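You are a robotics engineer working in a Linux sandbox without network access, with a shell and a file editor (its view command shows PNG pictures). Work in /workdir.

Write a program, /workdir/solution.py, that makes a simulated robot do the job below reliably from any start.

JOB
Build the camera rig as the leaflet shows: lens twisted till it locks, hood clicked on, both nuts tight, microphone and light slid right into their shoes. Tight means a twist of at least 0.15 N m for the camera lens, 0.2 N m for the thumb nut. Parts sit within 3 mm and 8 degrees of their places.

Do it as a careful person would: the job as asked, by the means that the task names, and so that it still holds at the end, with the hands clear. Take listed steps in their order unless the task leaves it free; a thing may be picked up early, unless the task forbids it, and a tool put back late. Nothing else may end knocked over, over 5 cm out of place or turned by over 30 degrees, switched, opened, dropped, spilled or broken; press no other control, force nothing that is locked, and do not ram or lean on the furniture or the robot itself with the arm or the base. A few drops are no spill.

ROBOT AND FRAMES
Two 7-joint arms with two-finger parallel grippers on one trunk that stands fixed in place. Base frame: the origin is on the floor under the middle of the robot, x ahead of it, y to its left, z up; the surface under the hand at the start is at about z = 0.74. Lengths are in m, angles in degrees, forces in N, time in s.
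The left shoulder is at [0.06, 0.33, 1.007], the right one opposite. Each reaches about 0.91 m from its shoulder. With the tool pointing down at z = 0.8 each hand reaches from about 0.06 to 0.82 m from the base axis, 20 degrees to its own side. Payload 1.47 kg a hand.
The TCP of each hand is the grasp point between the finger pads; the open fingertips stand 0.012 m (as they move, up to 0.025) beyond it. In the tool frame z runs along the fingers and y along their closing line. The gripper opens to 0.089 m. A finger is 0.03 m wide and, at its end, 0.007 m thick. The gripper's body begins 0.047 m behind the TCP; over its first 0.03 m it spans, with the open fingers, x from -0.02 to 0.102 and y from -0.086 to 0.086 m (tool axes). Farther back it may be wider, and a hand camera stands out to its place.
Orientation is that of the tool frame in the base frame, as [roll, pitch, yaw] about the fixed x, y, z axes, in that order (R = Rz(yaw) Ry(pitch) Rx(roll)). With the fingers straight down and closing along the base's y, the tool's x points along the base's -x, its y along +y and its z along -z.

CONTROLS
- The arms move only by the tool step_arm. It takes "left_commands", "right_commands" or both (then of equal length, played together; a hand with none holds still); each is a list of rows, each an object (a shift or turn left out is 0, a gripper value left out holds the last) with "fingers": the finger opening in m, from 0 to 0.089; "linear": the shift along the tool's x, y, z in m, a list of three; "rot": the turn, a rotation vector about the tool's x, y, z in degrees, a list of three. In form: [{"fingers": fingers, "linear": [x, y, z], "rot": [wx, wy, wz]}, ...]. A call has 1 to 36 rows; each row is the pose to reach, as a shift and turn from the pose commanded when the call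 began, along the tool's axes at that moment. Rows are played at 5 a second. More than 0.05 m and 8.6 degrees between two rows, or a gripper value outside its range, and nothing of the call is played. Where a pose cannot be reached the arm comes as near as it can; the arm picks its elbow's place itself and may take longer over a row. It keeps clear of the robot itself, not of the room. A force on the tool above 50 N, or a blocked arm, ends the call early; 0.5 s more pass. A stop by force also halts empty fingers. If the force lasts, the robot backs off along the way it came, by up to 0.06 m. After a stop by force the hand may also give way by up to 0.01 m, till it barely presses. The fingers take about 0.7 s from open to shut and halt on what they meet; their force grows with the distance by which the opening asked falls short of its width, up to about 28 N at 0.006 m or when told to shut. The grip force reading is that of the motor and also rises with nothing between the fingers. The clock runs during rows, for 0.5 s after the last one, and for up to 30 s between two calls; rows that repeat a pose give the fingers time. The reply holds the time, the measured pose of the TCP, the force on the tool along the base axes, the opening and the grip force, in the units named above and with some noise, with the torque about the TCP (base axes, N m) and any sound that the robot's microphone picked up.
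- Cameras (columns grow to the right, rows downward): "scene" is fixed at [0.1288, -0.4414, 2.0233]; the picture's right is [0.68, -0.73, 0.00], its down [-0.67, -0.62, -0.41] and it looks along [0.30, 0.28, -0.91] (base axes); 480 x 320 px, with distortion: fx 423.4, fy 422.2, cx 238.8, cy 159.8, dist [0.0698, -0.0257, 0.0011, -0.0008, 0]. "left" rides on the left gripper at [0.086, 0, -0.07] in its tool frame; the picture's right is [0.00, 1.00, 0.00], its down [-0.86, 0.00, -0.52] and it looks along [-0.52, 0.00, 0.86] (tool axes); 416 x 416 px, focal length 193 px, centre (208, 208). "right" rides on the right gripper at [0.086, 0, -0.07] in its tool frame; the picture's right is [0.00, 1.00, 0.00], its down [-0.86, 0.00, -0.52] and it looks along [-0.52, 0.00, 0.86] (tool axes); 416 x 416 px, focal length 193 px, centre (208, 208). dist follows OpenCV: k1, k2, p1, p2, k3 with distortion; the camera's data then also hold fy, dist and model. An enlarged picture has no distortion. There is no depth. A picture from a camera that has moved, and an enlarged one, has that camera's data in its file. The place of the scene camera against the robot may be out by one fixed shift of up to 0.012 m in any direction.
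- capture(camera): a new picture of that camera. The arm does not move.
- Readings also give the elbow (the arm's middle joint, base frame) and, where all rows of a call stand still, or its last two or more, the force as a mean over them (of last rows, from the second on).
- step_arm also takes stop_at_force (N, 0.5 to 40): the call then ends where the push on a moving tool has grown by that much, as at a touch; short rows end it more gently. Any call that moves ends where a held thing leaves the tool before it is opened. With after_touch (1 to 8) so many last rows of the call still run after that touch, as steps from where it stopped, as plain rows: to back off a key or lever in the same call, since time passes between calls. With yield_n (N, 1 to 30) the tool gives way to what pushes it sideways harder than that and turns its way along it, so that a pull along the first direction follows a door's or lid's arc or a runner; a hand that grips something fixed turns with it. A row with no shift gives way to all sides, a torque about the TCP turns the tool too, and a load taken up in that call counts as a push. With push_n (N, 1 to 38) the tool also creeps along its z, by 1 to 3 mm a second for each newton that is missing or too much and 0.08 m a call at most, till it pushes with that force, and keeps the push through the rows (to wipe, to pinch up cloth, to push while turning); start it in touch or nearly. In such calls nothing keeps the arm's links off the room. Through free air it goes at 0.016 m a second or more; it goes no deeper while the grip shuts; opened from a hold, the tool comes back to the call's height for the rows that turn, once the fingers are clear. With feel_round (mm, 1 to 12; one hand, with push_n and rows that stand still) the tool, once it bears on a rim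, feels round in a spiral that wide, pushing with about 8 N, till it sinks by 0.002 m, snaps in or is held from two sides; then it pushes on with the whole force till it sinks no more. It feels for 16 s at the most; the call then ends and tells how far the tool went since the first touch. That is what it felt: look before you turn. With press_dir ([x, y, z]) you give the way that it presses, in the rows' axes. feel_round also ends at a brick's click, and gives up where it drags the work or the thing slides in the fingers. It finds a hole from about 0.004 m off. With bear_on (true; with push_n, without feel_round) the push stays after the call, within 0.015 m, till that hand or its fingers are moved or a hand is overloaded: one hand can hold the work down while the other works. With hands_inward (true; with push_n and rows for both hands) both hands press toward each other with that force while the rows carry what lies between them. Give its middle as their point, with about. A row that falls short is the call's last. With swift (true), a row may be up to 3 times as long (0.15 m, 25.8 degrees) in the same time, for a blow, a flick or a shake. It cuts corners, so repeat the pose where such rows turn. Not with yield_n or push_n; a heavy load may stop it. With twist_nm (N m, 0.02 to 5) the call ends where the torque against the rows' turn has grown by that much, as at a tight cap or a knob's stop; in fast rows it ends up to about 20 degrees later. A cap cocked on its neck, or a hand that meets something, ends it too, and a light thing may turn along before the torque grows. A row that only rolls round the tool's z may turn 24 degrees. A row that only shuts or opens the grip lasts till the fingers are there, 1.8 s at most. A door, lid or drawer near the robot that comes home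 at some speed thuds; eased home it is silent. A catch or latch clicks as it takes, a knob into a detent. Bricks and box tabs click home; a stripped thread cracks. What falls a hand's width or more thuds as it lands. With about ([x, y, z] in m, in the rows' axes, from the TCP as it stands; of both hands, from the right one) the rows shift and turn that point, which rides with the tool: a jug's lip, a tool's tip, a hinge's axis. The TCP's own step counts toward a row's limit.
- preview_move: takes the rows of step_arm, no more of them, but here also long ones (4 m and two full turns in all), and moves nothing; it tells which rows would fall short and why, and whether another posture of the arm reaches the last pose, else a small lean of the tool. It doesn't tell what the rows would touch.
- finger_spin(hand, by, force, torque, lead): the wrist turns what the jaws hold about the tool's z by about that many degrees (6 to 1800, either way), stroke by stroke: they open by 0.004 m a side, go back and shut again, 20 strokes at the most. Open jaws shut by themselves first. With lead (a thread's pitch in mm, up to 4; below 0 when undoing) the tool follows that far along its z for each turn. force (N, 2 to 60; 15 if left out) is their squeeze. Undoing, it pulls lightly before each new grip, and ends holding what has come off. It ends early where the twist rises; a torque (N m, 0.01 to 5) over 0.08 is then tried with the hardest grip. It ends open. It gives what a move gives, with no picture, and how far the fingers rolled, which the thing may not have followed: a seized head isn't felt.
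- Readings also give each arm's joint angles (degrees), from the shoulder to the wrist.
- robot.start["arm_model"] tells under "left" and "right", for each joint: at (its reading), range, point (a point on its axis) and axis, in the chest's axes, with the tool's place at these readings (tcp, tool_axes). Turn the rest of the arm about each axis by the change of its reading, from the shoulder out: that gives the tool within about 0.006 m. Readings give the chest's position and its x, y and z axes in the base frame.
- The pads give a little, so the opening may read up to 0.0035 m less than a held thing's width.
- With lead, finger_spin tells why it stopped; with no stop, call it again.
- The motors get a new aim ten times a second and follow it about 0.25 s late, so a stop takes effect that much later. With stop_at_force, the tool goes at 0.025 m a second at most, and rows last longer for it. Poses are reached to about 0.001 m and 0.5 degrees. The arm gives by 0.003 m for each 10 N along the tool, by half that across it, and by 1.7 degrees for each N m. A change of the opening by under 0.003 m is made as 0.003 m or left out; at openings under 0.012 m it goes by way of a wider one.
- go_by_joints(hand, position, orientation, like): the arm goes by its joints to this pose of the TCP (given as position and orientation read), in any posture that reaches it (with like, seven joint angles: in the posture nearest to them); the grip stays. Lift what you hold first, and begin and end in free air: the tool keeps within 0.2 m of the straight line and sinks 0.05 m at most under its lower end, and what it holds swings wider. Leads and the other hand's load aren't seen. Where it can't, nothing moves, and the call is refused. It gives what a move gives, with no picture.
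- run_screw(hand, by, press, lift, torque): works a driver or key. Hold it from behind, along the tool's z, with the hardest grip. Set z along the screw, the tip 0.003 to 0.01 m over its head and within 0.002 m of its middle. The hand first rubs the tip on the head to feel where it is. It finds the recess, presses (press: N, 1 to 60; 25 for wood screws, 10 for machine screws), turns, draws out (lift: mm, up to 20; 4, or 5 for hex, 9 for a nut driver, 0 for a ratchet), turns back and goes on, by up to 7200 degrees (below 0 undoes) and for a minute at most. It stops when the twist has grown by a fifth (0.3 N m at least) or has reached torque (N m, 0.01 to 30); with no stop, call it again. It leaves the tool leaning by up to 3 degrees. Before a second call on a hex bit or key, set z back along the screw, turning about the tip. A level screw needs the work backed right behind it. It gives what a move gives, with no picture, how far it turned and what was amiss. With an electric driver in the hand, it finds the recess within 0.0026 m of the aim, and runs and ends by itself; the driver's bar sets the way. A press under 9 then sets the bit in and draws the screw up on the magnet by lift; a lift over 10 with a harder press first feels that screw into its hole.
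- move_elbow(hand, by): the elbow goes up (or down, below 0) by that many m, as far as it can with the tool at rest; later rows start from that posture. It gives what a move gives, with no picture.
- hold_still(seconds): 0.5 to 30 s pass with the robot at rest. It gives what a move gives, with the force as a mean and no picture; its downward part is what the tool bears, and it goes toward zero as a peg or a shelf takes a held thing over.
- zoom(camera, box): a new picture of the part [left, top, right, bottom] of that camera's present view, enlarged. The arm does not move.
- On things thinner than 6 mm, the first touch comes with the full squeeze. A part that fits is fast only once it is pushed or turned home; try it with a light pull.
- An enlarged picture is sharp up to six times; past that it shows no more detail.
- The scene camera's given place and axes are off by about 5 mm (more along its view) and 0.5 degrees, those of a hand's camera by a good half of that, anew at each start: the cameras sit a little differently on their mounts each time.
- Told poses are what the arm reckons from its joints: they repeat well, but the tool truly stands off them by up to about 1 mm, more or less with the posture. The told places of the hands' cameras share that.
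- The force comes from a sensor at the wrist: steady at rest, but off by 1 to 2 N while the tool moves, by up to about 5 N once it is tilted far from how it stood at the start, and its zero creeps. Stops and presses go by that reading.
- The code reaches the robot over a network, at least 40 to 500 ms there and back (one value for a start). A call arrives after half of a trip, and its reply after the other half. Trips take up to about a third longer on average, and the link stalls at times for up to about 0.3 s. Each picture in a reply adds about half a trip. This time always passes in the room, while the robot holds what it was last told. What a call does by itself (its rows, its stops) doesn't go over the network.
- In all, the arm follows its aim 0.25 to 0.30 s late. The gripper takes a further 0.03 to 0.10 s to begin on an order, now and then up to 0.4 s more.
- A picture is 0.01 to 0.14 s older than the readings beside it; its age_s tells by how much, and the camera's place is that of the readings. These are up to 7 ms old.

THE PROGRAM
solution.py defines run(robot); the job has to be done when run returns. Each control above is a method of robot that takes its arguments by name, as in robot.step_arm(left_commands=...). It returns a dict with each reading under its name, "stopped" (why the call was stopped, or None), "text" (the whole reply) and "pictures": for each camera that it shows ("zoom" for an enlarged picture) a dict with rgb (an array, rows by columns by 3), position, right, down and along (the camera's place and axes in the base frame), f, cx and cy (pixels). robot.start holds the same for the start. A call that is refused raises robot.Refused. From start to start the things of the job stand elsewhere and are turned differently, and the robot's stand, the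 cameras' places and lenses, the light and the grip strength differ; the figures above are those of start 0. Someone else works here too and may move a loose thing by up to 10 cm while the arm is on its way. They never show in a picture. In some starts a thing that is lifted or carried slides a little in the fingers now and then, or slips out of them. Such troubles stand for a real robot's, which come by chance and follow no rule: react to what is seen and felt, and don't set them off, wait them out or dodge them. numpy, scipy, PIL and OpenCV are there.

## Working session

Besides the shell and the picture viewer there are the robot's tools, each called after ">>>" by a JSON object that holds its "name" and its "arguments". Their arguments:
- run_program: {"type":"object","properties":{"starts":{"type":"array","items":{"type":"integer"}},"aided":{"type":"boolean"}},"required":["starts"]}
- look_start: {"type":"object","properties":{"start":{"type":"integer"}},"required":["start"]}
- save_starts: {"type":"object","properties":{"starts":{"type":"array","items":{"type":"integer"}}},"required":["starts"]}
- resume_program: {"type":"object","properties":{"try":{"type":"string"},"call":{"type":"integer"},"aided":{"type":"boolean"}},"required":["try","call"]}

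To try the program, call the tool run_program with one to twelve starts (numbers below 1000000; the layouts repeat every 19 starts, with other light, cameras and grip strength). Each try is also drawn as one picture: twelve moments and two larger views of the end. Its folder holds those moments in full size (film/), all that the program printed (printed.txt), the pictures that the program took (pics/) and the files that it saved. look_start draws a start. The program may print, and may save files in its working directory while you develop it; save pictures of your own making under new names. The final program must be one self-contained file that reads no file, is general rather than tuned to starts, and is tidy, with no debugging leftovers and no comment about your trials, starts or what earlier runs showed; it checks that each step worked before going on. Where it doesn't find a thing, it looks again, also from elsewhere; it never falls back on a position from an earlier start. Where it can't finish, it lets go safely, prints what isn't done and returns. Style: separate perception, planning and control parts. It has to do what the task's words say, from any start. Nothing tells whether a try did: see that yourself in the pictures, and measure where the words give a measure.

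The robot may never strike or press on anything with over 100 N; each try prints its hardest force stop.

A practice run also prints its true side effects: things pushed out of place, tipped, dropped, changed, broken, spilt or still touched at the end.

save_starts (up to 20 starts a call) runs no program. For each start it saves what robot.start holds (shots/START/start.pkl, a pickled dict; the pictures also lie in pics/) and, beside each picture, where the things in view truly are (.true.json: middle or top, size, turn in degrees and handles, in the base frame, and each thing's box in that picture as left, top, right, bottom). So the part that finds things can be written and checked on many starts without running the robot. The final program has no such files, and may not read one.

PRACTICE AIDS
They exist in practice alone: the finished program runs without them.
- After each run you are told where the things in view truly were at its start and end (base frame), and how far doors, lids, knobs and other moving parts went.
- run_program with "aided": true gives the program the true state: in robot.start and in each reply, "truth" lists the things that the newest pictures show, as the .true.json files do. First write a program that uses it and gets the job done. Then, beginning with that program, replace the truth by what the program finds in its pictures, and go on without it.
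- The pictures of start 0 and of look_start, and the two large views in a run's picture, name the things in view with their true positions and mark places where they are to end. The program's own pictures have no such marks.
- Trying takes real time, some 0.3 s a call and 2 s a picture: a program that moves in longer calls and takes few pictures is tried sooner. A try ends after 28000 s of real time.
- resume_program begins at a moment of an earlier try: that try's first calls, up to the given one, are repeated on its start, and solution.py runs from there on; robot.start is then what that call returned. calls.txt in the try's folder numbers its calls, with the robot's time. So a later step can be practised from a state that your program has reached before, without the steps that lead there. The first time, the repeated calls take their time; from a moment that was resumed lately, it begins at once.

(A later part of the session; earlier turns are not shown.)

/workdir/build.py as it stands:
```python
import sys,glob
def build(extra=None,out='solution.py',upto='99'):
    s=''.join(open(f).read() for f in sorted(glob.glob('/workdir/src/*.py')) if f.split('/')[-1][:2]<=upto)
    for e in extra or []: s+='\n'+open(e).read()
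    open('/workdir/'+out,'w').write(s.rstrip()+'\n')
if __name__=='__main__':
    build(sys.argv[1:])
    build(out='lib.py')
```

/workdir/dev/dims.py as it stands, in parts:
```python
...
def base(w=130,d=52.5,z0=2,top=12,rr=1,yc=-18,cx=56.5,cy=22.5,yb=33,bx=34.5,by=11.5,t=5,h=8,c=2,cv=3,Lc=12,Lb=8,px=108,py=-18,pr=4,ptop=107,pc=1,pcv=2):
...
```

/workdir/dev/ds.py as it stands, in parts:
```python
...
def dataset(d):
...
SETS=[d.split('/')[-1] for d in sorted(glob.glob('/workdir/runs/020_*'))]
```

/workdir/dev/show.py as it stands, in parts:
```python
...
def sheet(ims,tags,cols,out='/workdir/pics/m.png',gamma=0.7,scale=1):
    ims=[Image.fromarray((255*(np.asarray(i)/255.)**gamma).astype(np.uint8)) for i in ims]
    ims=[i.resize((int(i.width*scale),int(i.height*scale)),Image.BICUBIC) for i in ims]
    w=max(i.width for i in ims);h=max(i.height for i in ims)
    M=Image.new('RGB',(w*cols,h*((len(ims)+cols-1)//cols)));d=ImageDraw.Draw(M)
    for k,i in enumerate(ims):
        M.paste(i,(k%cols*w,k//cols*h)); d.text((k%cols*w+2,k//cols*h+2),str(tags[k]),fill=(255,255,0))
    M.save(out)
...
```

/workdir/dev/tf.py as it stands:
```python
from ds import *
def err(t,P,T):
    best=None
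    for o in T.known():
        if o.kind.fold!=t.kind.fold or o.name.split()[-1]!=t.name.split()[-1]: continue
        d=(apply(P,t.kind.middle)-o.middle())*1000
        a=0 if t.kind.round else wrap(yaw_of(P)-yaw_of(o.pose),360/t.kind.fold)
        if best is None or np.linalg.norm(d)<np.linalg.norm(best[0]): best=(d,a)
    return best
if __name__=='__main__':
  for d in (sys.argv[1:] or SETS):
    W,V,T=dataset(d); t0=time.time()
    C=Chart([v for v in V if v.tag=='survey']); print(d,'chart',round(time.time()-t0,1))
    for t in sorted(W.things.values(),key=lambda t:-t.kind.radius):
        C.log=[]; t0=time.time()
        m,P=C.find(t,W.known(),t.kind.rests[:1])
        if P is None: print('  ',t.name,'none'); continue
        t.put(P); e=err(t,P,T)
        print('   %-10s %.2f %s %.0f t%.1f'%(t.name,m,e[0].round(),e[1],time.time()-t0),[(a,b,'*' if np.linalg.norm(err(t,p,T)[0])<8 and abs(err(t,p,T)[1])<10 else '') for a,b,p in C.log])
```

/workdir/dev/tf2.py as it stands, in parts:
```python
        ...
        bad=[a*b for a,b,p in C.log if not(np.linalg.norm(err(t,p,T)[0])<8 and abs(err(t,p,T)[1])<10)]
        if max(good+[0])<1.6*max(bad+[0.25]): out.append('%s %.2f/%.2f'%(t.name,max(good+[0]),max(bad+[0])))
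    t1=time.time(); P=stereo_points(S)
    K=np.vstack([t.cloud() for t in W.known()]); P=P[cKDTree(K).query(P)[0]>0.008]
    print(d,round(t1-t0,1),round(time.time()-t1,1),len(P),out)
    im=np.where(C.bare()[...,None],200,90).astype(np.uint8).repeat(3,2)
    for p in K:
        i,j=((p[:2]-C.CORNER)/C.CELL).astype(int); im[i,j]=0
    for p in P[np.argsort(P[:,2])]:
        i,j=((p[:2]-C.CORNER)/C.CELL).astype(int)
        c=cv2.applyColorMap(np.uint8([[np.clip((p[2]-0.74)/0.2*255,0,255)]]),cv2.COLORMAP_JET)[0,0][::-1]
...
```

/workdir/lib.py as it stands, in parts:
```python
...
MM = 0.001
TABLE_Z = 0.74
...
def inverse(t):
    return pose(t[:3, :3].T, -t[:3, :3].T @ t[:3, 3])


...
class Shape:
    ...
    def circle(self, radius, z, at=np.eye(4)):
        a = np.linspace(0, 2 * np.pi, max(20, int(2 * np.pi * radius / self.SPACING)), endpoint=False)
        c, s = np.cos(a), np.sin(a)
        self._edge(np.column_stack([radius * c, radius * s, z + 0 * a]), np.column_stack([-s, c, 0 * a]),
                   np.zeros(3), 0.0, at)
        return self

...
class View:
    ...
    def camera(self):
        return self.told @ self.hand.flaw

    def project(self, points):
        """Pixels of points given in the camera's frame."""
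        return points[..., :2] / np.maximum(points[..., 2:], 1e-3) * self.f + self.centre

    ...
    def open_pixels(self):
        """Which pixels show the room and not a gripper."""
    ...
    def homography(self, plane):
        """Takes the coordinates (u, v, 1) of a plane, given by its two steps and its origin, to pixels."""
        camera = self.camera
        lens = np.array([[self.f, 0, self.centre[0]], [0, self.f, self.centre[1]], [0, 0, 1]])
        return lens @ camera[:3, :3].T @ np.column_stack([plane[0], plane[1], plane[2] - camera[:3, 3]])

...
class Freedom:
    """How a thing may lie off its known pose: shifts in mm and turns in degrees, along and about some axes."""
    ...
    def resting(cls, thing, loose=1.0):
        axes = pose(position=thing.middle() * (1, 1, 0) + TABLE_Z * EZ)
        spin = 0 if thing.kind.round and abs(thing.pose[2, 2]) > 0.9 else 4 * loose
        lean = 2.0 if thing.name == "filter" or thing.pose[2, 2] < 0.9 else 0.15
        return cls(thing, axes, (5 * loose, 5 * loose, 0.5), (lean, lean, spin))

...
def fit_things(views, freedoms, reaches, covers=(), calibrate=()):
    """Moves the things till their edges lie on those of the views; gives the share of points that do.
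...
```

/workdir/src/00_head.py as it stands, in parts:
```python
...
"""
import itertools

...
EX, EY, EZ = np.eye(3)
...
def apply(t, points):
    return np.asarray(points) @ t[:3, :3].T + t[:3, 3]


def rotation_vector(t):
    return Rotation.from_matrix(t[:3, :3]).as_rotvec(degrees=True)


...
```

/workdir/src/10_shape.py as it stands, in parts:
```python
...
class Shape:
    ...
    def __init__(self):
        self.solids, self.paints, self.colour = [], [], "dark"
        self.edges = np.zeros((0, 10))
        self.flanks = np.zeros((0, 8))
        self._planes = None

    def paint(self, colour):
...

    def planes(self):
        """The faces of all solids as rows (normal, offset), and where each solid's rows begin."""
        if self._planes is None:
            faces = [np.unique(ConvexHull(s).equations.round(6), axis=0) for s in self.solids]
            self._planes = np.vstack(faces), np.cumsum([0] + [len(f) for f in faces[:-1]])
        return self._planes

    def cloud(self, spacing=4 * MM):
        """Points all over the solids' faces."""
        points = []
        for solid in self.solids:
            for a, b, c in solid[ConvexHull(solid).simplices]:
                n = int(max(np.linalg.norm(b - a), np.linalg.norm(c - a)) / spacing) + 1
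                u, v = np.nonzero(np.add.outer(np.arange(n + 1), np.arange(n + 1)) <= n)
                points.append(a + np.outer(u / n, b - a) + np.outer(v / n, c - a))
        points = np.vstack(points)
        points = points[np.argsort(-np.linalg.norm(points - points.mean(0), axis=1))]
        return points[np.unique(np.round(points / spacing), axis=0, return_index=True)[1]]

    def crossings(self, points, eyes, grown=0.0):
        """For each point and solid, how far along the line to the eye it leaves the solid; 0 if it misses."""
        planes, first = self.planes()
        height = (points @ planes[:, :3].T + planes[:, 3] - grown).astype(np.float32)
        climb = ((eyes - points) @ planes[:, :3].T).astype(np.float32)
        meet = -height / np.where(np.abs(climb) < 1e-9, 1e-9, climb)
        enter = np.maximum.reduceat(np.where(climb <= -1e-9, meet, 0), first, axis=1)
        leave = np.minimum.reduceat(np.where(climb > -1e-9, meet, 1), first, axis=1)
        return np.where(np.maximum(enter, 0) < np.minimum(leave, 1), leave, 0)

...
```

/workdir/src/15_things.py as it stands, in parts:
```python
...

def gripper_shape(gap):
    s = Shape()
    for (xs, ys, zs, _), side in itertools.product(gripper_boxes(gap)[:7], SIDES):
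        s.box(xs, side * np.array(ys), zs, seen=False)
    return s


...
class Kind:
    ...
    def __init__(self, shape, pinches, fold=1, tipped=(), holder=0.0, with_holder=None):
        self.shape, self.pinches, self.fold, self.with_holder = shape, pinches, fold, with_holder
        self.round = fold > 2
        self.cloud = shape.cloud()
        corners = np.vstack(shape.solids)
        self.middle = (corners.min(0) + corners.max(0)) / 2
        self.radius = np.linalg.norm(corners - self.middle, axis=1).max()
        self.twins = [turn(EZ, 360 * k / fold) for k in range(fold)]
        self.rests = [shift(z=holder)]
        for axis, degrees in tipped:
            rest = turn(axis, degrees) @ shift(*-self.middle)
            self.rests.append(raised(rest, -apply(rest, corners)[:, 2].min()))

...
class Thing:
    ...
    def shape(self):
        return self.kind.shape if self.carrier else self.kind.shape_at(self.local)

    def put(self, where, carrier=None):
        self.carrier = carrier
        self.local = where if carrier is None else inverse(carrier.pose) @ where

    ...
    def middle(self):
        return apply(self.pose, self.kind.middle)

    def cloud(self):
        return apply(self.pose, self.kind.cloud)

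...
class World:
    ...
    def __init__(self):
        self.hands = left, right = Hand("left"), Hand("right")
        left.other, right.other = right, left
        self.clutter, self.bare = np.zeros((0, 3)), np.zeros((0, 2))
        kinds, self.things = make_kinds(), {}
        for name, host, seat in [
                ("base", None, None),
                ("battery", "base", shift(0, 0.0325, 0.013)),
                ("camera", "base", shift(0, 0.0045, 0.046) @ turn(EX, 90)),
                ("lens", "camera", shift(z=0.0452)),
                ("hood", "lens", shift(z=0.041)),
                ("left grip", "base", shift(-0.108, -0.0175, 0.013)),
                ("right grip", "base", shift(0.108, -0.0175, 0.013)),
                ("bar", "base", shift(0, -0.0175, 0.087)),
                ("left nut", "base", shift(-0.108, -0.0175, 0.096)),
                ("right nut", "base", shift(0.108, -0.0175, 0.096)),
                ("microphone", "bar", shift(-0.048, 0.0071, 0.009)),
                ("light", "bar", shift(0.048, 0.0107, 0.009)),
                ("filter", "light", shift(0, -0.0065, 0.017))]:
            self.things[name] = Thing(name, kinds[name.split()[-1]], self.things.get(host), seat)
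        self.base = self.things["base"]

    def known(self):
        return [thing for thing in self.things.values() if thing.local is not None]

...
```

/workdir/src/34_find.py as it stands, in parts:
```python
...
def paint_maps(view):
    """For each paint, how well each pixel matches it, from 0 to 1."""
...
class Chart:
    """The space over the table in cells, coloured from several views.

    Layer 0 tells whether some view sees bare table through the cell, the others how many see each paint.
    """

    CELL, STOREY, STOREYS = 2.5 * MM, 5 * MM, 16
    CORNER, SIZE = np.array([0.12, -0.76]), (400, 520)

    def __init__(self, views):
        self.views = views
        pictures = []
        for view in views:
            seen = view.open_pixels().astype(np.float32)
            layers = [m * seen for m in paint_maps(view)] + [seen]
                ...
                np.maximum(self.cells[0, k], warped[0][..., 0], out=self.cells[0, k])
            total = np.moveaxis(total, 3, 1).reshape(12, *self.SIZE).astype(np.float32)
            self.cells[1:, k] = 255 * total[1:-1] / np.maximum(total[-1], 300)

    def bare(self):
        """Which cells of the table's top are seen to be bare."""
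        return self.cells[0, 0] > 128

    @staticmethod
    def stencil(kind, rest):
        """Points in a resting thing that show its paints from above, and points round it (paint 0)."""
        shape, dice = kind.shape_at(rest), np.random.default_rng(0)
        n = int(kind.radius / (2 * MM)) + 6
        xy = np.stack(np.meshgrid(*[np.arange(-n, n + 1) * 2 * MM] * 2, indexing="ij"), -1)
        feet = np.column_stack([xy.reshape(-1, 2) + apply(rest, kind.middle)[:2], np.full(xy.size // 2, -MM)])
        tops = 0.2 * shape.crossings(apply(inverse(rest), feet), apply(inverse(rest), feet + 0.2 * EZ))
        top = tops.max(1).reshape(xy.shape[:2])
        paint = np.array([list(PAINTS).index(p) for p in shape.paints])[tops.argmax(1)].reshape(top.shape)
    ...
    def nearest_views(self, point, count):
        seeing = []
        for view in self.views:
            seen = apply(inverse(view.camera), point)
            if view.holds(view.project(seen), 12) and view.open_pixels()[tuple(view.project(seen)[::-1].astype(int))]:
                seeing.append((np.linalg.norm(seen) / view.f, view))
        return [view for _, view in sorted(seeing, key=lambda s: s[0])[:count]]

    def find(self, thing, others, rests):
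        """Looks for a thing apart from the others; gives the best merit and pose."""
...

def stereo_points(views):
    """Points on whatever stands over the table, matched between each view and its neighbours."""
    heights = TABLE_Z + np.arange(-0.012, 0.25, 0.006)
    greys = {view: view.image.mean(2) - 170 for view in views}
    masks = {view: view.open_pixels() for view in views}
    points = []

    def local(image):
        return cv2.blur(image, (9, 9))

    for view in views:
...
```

View /workdir/pics/m.png

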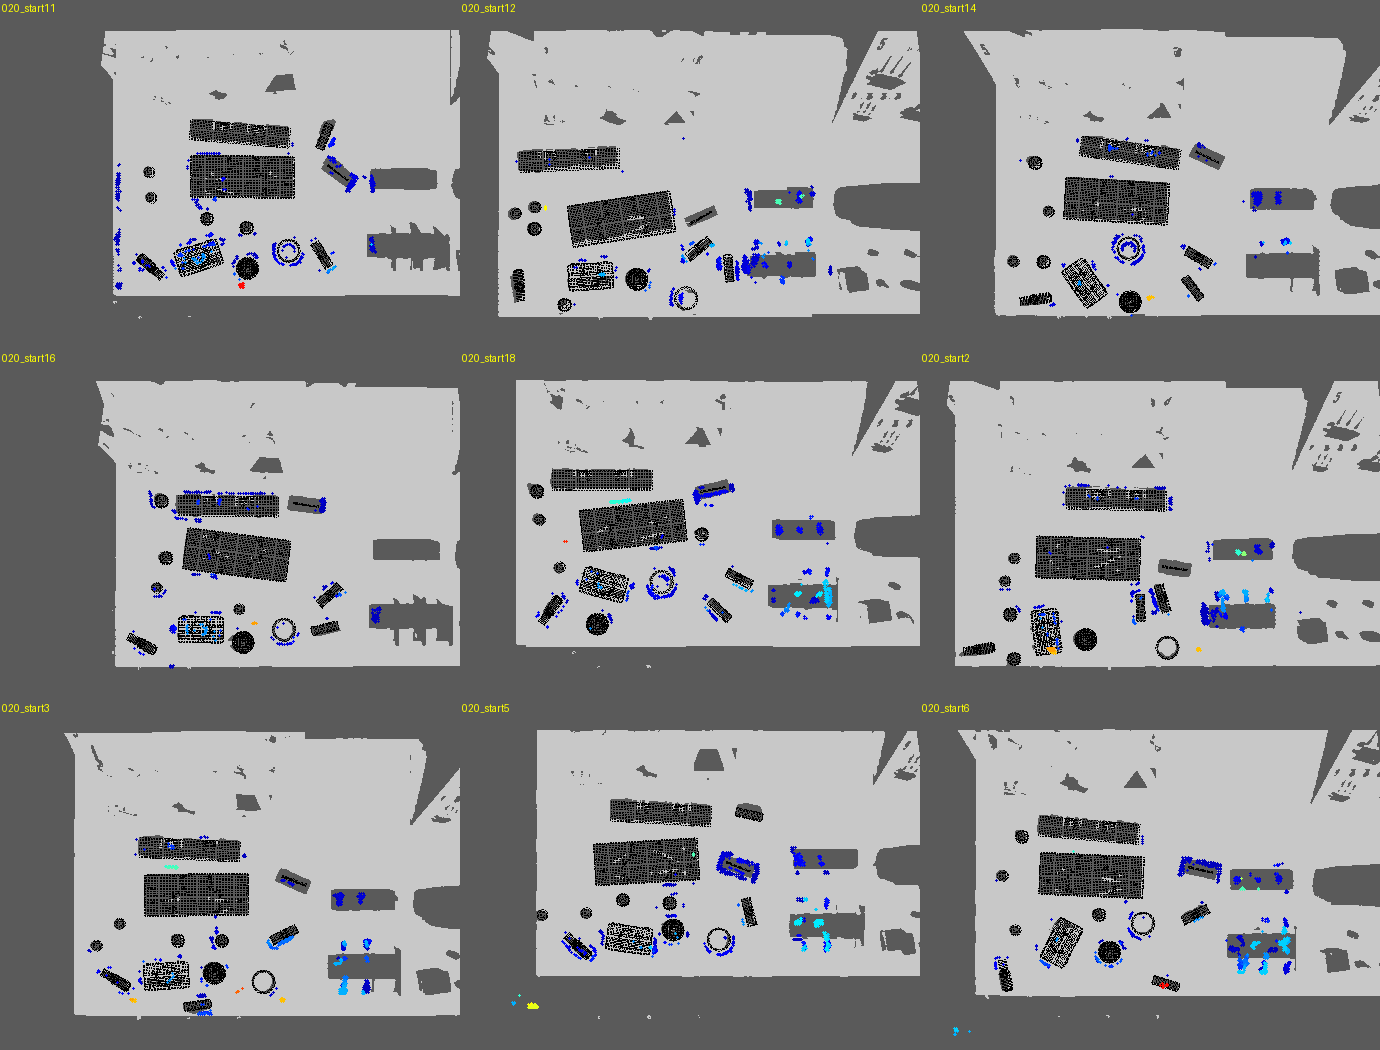

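```bash
cd /workdir && python3 - <<'E'
p='src/34_find.py'; s=open(p).read()
s=s[:s.index('\n\ndef stereo_points')]
s=s.replace("2.5 * MM, 5 * MM, 16","2.5 * MM, 5 * MM, 30")
i=s.index('    def bare(self)'); j=s.index('    @staticmethod\n    def stencil')
s=s[:i]+'''    def cells_of(self, points):
        return tuple(np.clip(np.round((points[:, :2] - self.CORNER) / self.CELL), 0, np.array(self.SIZE) - 1).astype(int).T)

    def room(self, parts):
        """Points on everything but the parts, and points of the table that are free once the parts are gone.

        What lies beyond the farthest part counts as a bank that rises from there.
        """
        clouds = np.vstack([part.cloud() for part in parts])
        own = np.zeros(self.SIZE, bool)
        own[self.cells_of(clouds)] = True
        own = ndimage.distance_transform_edt(~own) * self.CELL
        bare = ndimage.binary_opening(self.cells[0, 0] > 128, iterations=3)
        top = cv2.fillConvexPoly(np.zeros(self.SIZE, np.uint8), cv2.convexHull(np.argwhere(bare)[:, ::-1].astype(np.int32)), 1)
        foot = clouds[:, 0].max() + 0.02
        top[int((foot - self.CORNER[0]) / self.CELL):] = 0
        top = ndimage.binary_erosion(top, iterations=3)
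        foreign = ndimage.binary_opening(top & (self.cells[0, 0] < 128) & (own > 0.012), iterations=3)
        solid = (self.cells[0] < 128) & ndimage.binary_dilation(foreign, iterations=6) & (own > 0.008)
        solid = np.logical_and.accumulate(solid | (np.arange(self.STOREYS) < 6)[:, None, None]) & solid
        k, i, j = np.nonzero((solid & ~ndimage.binary_erosion(solid))[:, ::2, ::2])
        clutter = np.column_stack([self.CORNER + 2 * self.CELL * np.column_stack([i, j]), TABLE_Z + k * self.STOREY])
        y, height = np.meshgrid(np.arange(-0.8, 0.5, 0.012), np.arange(0, 0.28, 0.01))
        bank = np.column_stack([foot + 0.7 * height.ravel(), y.ravel(), TABLE_Z + height.ravel()])
        free = top & (bare | (own < 0.012)) & ~ndimage.binary_dilation(foreign, iterations=6)
        return np.vstack([clutter, bank]), Floor(self.CORNER, self.CELL, free)

'''+s[j:]
open(p,'w').write(s)
E
sed -i 's/self.clutter, self.bare = np.zeros((0, 3)), np.zeros((0, 2))/self.clutter, self.edge = np.zeros((0, 3)), None/' src/15_things.py
python3 - <<'E'
p='/workdir/src/34_find.py'; s=open(p).read()
s=s.replace('''        return np.vstack([clutter, bank]), Floor(self.CORNER, self.CELL, free)''','''        return np.vstack([clutter, bank]), self.CORNER + self.CELL * np.argwhere(ndimage.binary_erosion(free, iterations=2))''')
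s=s.replace("Points on everything but the parts, and points of the table that are free once the parts are gone.","Points on everything but the parts, and points of the table's top that nothing else takes up.")
open(p,'w').write(s)
p='/workdir/src/15_things.py'; s=open(p).read()
s=s.replace("self.clutter, self.edge = np.zeros((0, 3)), None","self.clutter, self.bare = np.zeros((0, 3)), np.zeros((0, 2))")
open(p,'w').write(s)
p='/workdir/dev/tf2.py'; s=open(p).read()
s=s.replace("P=stereo_points(S)","P,F=C.room(W.known())").replace("; P=P[cKDTree(K).query(P)[0]>0.008]","").replace("np.where(C.bare()[...,None],200,90).astype(np.uint8).repeat(3,2)","np.full((*C.SIZE,3),90,np.uint8); im[C.cells_of(F)]=200").replace("    for p in P[np.argsort(P[:,2])]:","    for p in P[np.argsort(P[:,2])]:\n        if p[1]<-0.755: continue")
s=s.replace("if max(good+[0])<1.6","if t.name=='filter': print([(a,b) for a,b,p in C.log],e)\n        if max(good+[0])<1.6")
open(p,'w').write(s)
E
python3 build.py; cd dev; python3 tf2.py | cut -c1-200
```

```text
[(0.76, 0.74), (0.52, 0.19), (0.5, 0.31), (0.49, 0.33), (0.48, 0.32)] (array([0.3821, 2.675 , 0.0357]), np.float64(-0.6037535934855214))
020_start11 4.0 0.1 19886 ['bar 0.75/0.47', 'light 0.70/0.49']
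[(0.68, 0.41), (0.55, 0.22), (0.55, 0.24), (0.52, 0.28), (0.51, 0.36), (0.45, 0.34)] (array([-2.0092, -1.1165,  0.0024]), np.float64(7.170917412065819))
020_start12 4.3 0.1 10404 ['camera 0.58/0.42', 'microphone 0.00/0.75', 'filter 0.28/0.18', 'left nut 0.00/0.95', 'right nut 0.00/0.92']
[(0.82, 0.69), (0.51, 0.4), (0.5, 0.32), (0.5, 0.28)] (array([ 0.581 ,  2.4082, -0.6653]), np.float64(-0.4285567998683746))
020_start14 4.3 0.1 11808 ['light 0.75/0.48']
[(0.85, 0.74)] (array([ 0.0265, -4.2234, -0.8103]), np.float64(-1.0560258299507836))
020_start16 4.1 0.1 16982 ['light 0.76/0.51']
[(0.8, 0.58), (0.53, 0.4), (0.51, 0.37), (0.5, 0.26)] (array([ 1.7987,  0.9074, -0.1584]), np.float64(-2.0780832706274737))
020_start18 3.9 0.1 9405 ['light 0.65/0.51']
[(0.76, 0.69), (0.52, 0.21), (0.52, 0.24), (0.5, 0.28), (0.48, 0.31), (0.46, 0.4)] (array([-1.4228, -0.968 , -0.0425]), np.float64(0.8852396170202042))
020_start2 4.4 0.1 10151 []
[(0.79, 0.6), (0.52, 0.28), (0.51, 0.43), (0.49, 0.36), (0.49, 0.16)] (array([ 0.999 , -1.0714, -0.2228]), np.float64(2.9418590597387038))
020_start3 4.2 0.1 9203 ['light 0.62/0.40']
[(0.8, 0.73), (0.5, 0.32), (0.49, 0.37), (0.49, 0.3)] (array([-0.5636, -1.9134,  0.3598]), np.float64(0.11697241185504481))
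020_start5 4.3 0.1 9323 []
[(0.82, 0.69), (0.52, 0.37), (0.52, 0.37), (0.5, 0.23)] (array([-0.2249,  3.2621, -0.291 ]), np.float64(-0.23084323816942742))
020_start6 4.5 0.1 10507 ['bar 0.76/0.50']
[(0.82, 0.71), (0.51, 0.34), (0.5, 0.31)] (array([-0.2952,  2.5737, -0.4204]), np.float64(-0.513111378334429))
020_start9 5.0 0.1 16823 ['light 0.62/0.46']
```

View /workdir/pics/m.png

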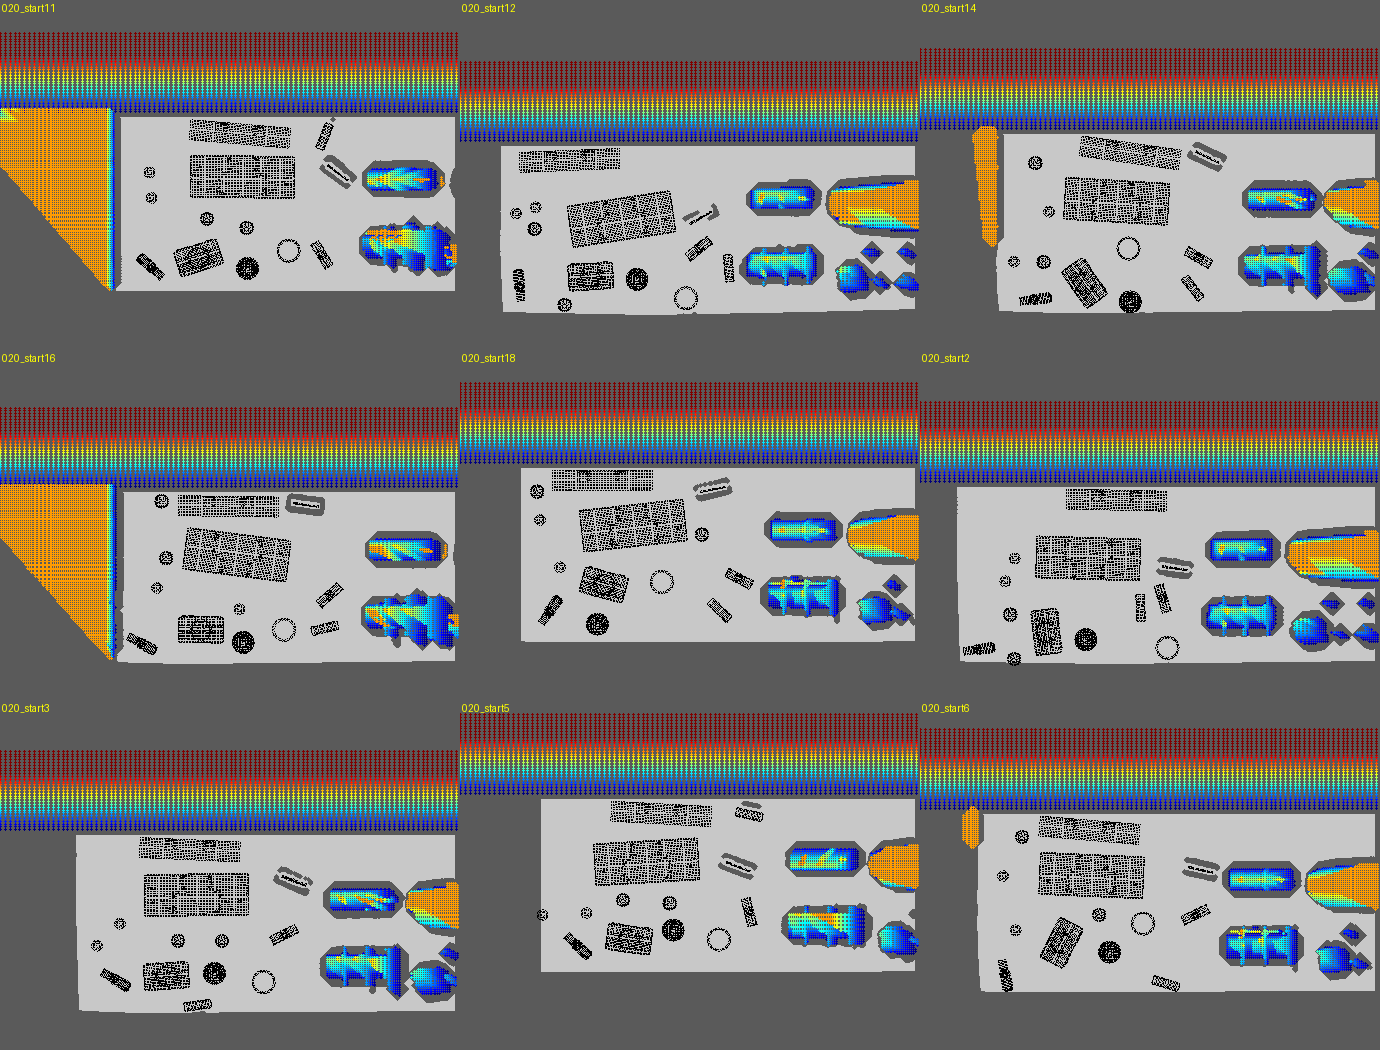

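```bash
cd /workdir && python3 - <<'E'
p='src/34_find.py'; s=open(p).read()
i=s.index('        bare = ndimage.binary_opening(self.cells[0, 0] > 128'); j=s.index('        foreign = ')
s=s[:i]+'''        foot = clouds[:, 0].max() + 0.02
        bare = ndimage.binary_opening(self.cells[0, 0] > 128, iterations=3)
        bare[int((foot - self.CORNER[0]) / self.CELL):] = False
        patches = ndimage.label(bare)[0]
        outline = cv2.convexHull(np.argwhere(patches == np.bincount(patches[bare]).argmax())[:, ::-1].astype(np.int32))
        top = ndimage.binary_erosion(cv2.fillConvexPoly(np.zeros(self.SIZE, np.uint8), outline, 1), iterations=3)
'''+s[j:]
open(p,'w').write(s)
p='src/10_shape.py'; s=open(p).read()
s=s.replace('''    def cloud(self, spacing=4 * MM):
        """Points all over the solids' faces."""
        points = []
''','''    @functools.cached_property
    def cloud(self):
        """Points all over the solids' faces."""
        points, spacing = [], 4 * MM
''').replace('''    def planes(self):
        """The faces of all solids as rows (normal, offset), and where each solid's rows begin."""
        if self._planes is None:
            faces = [np.unique(ConvexHull(s).equations.round(6), axis=0) for s in self.solids]
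            self._planes = np.vstack(faces), np.cumsum([0] + [len(f) for f in faces[:-1]])
        return self._planes
''','''    @functools.cached_property
    def planes(self):
        """The faces of all solids as rows (normal, offset), and where each solid's rows begin."""
        faces = [np.unique(ConvexHull(s).equations.round(6), axis=0) for s in self.solids]
        return np.vstack(faces), np.cumsum([0] + [len(f) for f in faces[:-1]])
''').replace("        self._planes = None\n","").replace("self.planes()","self.planes")
open(p,'w').write(s)
p='src/15_things.py'; s=open(p).read()
s=s.replace("self.cloud = shape.cloud()","self.cloud = shape.cloud").replace("return apply(self.pose, self.kind.cloud)","return apply(self.pose, self.shape.cloud)")
s=s.replace("def gripper_shape(gap):","@functools.cache\ndef gripper_shape(gap):")
open(p,'w').write(s)
p='src/00_head.py'; s=open(p).read()
s=s.replace("import itertools","import functools\nimport itertools")
open(p,'w').write(s)
E
python3 build.py; cd dev
cat > tc.py <<'E'
from tf import *
for d in (sys.argv[1:] or SETS):
    W,V,T=dataset(d)
    S=[v for v in V if v.tag=='survey']; C=Chart(S); C.log=[]
    for t in sorted(W.things.values(),key=lambda t:-t.kind.radius):
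        m,P=C.find(t,W.known(),t.kind.rests[:1]); t.put(P)
    e0=np.array([err(t,t.pose,T)[0] for t in W.known()]); k=np.abs(e0).max(1)<8
    t0=time.time()
    cal=[v for v in V if v.tag=='calib']
    s=fit_things(cal+C.nearest_views(W.base.middle(),4),[Freedom.resting(W.base)],(7,5,3,2,1.2,1),W.known(),W.hands)[W.base]
    t1=time.time()-t0
    sup=[]
    for t in W.known():
        if t is not W.base: sup.append(fit_things(C.nearest_views(t.middle(),4),[Freedom.resting(t)],(4,2,1.5),W.known())[t])
    e=np.array([err(t,t.pose,T)[0] for t in W.known()])
    print(d,'%.2f t%.1f'%(s,t1),e0[k].mean(0).round(1),'->',e[k].mean(0).round(1),e[k].std(0).round(1),'base',e[0].round(1),np.round(sup,2).min(),[(h.flaw[:3,3]*1000).round(1).tolist()+(rotation_vector(h.flaw)*17.45).round().tolist() for h in W.hands])
    if d in('020_start5','020_start11'):
        for v in S[:6]:
            M=paint_maps(v); rgb=v.rgb.astype(float); wood=((rgb[...,0]>1.25*rgb[...,2])&(rgb[...,0]>110)&(v.open_pixels()>0)).astype(np.uint8)
            out=[]
            for z in (0.70,0.74,0.78):
                w=cv2.warpPerspective(wood,v.homography((EY*0.001,EX*0.001,np.array([0.3,0.1,z]))),(200,400),flags=cv2.WARP_INVERSE_MAP)
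                w=ndimage.binary_opening(w,np.ones((30,15))); out.append(int(np.median([r.argmax() for r in w if r.any()] or [0])))
            print('    ',v.camera[:3,3].round(2),out)
E
python3 tc.py
```

```text
020_start11 0.87 t0.7 [0.1 2.1 0.2] -> [-0.2  0.4  0.1] [1.2 0.7 0.6] base [-0.6  0.6  1.1] 0.67 [[1.1, -1.4, -4.7, -5.0, -5.0, -4.0], [1.0, -0.4, 0.3, -4.0, 7.0, -2.0]]
     [0.44 0.16 1.1 ] [7, 12, 17]
     [0.6  0.16 1.1 ] [7, 12, 17]
     [0.74 0.16 1.1 ] [7, 12, 17]
     [ 0.74 -0.03  1.11] [88, 78, 62]
     [ 0.6  -0.03  1.1 ] [28, 13, 0]
     [ 0.44 -0.03  1.1 ] [28, 13, 0]
020_start12 0.55 t0.7 [-2.3 -4.3 -0.7] -> [-0.4 -2.6 -0.8] [3.4 1.9 0.5] base [-1.9 -2.5 -0.1] 0.39 [[-1.8, -0.1, -1.8, 7.0, -2.0, 2.0], [0.4, -1.9, -2.7, -3.0, 0.0, -2.0]]
020_start14 0.83 t0.8 [-0.1  0.7 -1. ] -> [ 0.5 -0.4 -0.6] [0.9 1.  0.6] base [ 0.3 -0.6  0.4] 0.6 [[-0.3, 0.1, -4.2, -0.0, 1.0, 2.0], [0.7, 0.9, -3.8, -1.0, 7.0, -2.0]]
020_start16 0.81 t0.7 [-1.  -2.8 -0.5] -> [ 0.3 -1.2 -0.9] [0.6 0.3 0.6] base [ 0.7 -0.7 -0.7] 0.67 [[-0.2, -2.9, 2.8, 1.0, 1.0, 1.0], [-2.5, -0.1, -0.7, 2.0, 1.0, -3.0]]
020_start18 0.87 t0.8 [ 1.1 -0.1 -0.4] -> [ 0.7  0.2 -0.4] [0.5 0.5 0.6] base [ 0.8 -0.   0.2] 0.66 [[-0.8, 3.8, -1.0, 4.0, 1.0, 3.0], [-1.6, -3.4, 0.1, 0.0, 2.0, 0.0]]
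020_start2 0.87 t0.7 [-1.4 -0.7  0.4] -> [-0.4 -0.3  0. ] [0.6 0.4 0.6] base [ 0.5 -0.1 -0.1] 0.66 [[-0.3, -2.9, 2.3, -3.0, -1.0, 2.0], [-0.0, 1.1, -4.4, 1.0, 2.0, 4.0]]
020_start3 0.86 t0.8 [-0.7  0.5 -0.9] -> [-0.4  0.2 -1. ] [0.5 0.6 0.4] base [-0.1 -0.4 -0.5] 0.62 [[0.8, 0.3, 2.6, 1.0, 2.0, -4.0], [-0.6, 0.2, -5.1, 0.0, 1.0, 0.0]]
020_start5 0.88 t0.8 [ 0.4 -2.1  0. ] -> [-0.4  0.2 -0.3] [0.5 0.2 0.4] base [-0.3 -0.1  0. ] 0.73 [[-1.1, 2.2, -0.1, 1.0, -4.0, -0.0], [-1.7, -0.2, 2.6, 2.0, -4.0, 3.0]]
     [0.44 0.16 1.1 ] [117, 112, 106]
     [0.6  0.16 1.1 ] [117, 111, 106]
     [0.74 0.16 1.1 ] [117, 111, 106]
     [ 0.74 -0.03  1.1 ] [138, 112, 86]
     [ 0.6  -0.03  1.1 ] [138, 111, 85]
     [ 0.44 -0.03  1.1 ] [137, 111, 84]
020_start6 0.89 t0.7 [-0.4  1.2  0.1] -> [-0.4  0.5 -0.3] [0.4 0.4 0.3] base [-0.5  0.2 -0.3] 0.68 [[-0.4, -0.7, -0.1, -3.0, 1.0, -4.0], [2.2, -1.3, -0.6, -2.0, 2.0, 2.0]]
020_start9 0.88 t0.7 [ 0.6  1.1 -0.2] -> [-0.8 -0.2 -0.8] [0.7 0.6 0.5] base [-0.7 -0.9 -1.1] 0.67 [[0.7, 0.6, 4.1, -0.0, -0.0, -2.0], [1.5, 0.8, -0.4, -2.0, 2.0, -3.0]]
```

```bash
cd /workdir/dev
cat > tc2.py <<'E'
from tf import *
W,V,T=dataset('020_start12')
S=[v for v in V if v.tag=='survey']; cal=[v for v in V if v.tag=='calib']
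W.base.put(T.base.pose)
ims=[]
def draw(v,t,scale=1):
    im=cv2.resize(v.rgb,None,fx=scale,fy=scale); at=inverse(v.camera)@t.pose
    for p in v.project(apply(at,t.shape.outline(inverse(at)[:3,3])[0])): cv2.circle(im,tuple(int(a) for a in (p+0.5)*scale),0,(0,255,0),-1)
    return im
if __name__=='__main__':
    for r in ((12,9,6,4,3,2),(4,2,1.2,1)):
        print(fit_things(cal,[Freedom.resting(W.base)],r,W.known(),W.hands).values(),err(W.base,W.base.pose,T),[(h.flaw[:3,3]*1000).round(1).tolist()+(rotation_vector(h.flaw)*17.45).round().tolist() for h in W.hands])
    sheet([draw(v,W.base) for v in cal],[v.hand.name for v in cal],5,scale=0.7,gamma=1)
E
python3 tc2.py
```

```text
dict_values([np.float64(0.9118257962323559)]) (array([ 1.0781, -0.7805,  0.5667]), np.float64(-0.5920488088891602)) [[-4.0, -2.6, -3.0, 3.0, -5.0, 3.0], [1.7, 2.7, -0.3, -1.0, -2.0, 1.0]]
dict_values([np.float64(0.9218725016316578)]) (array([ 1.0089, -0.7702,  0.8839]), np.float64(-0.6031557617104681)) [[-3.9, -2.4, -3.3, 3.0, -5.0, 4.0], [1.7, 2.8, -0.6, -1.0, -2.0, 1.0]]
```

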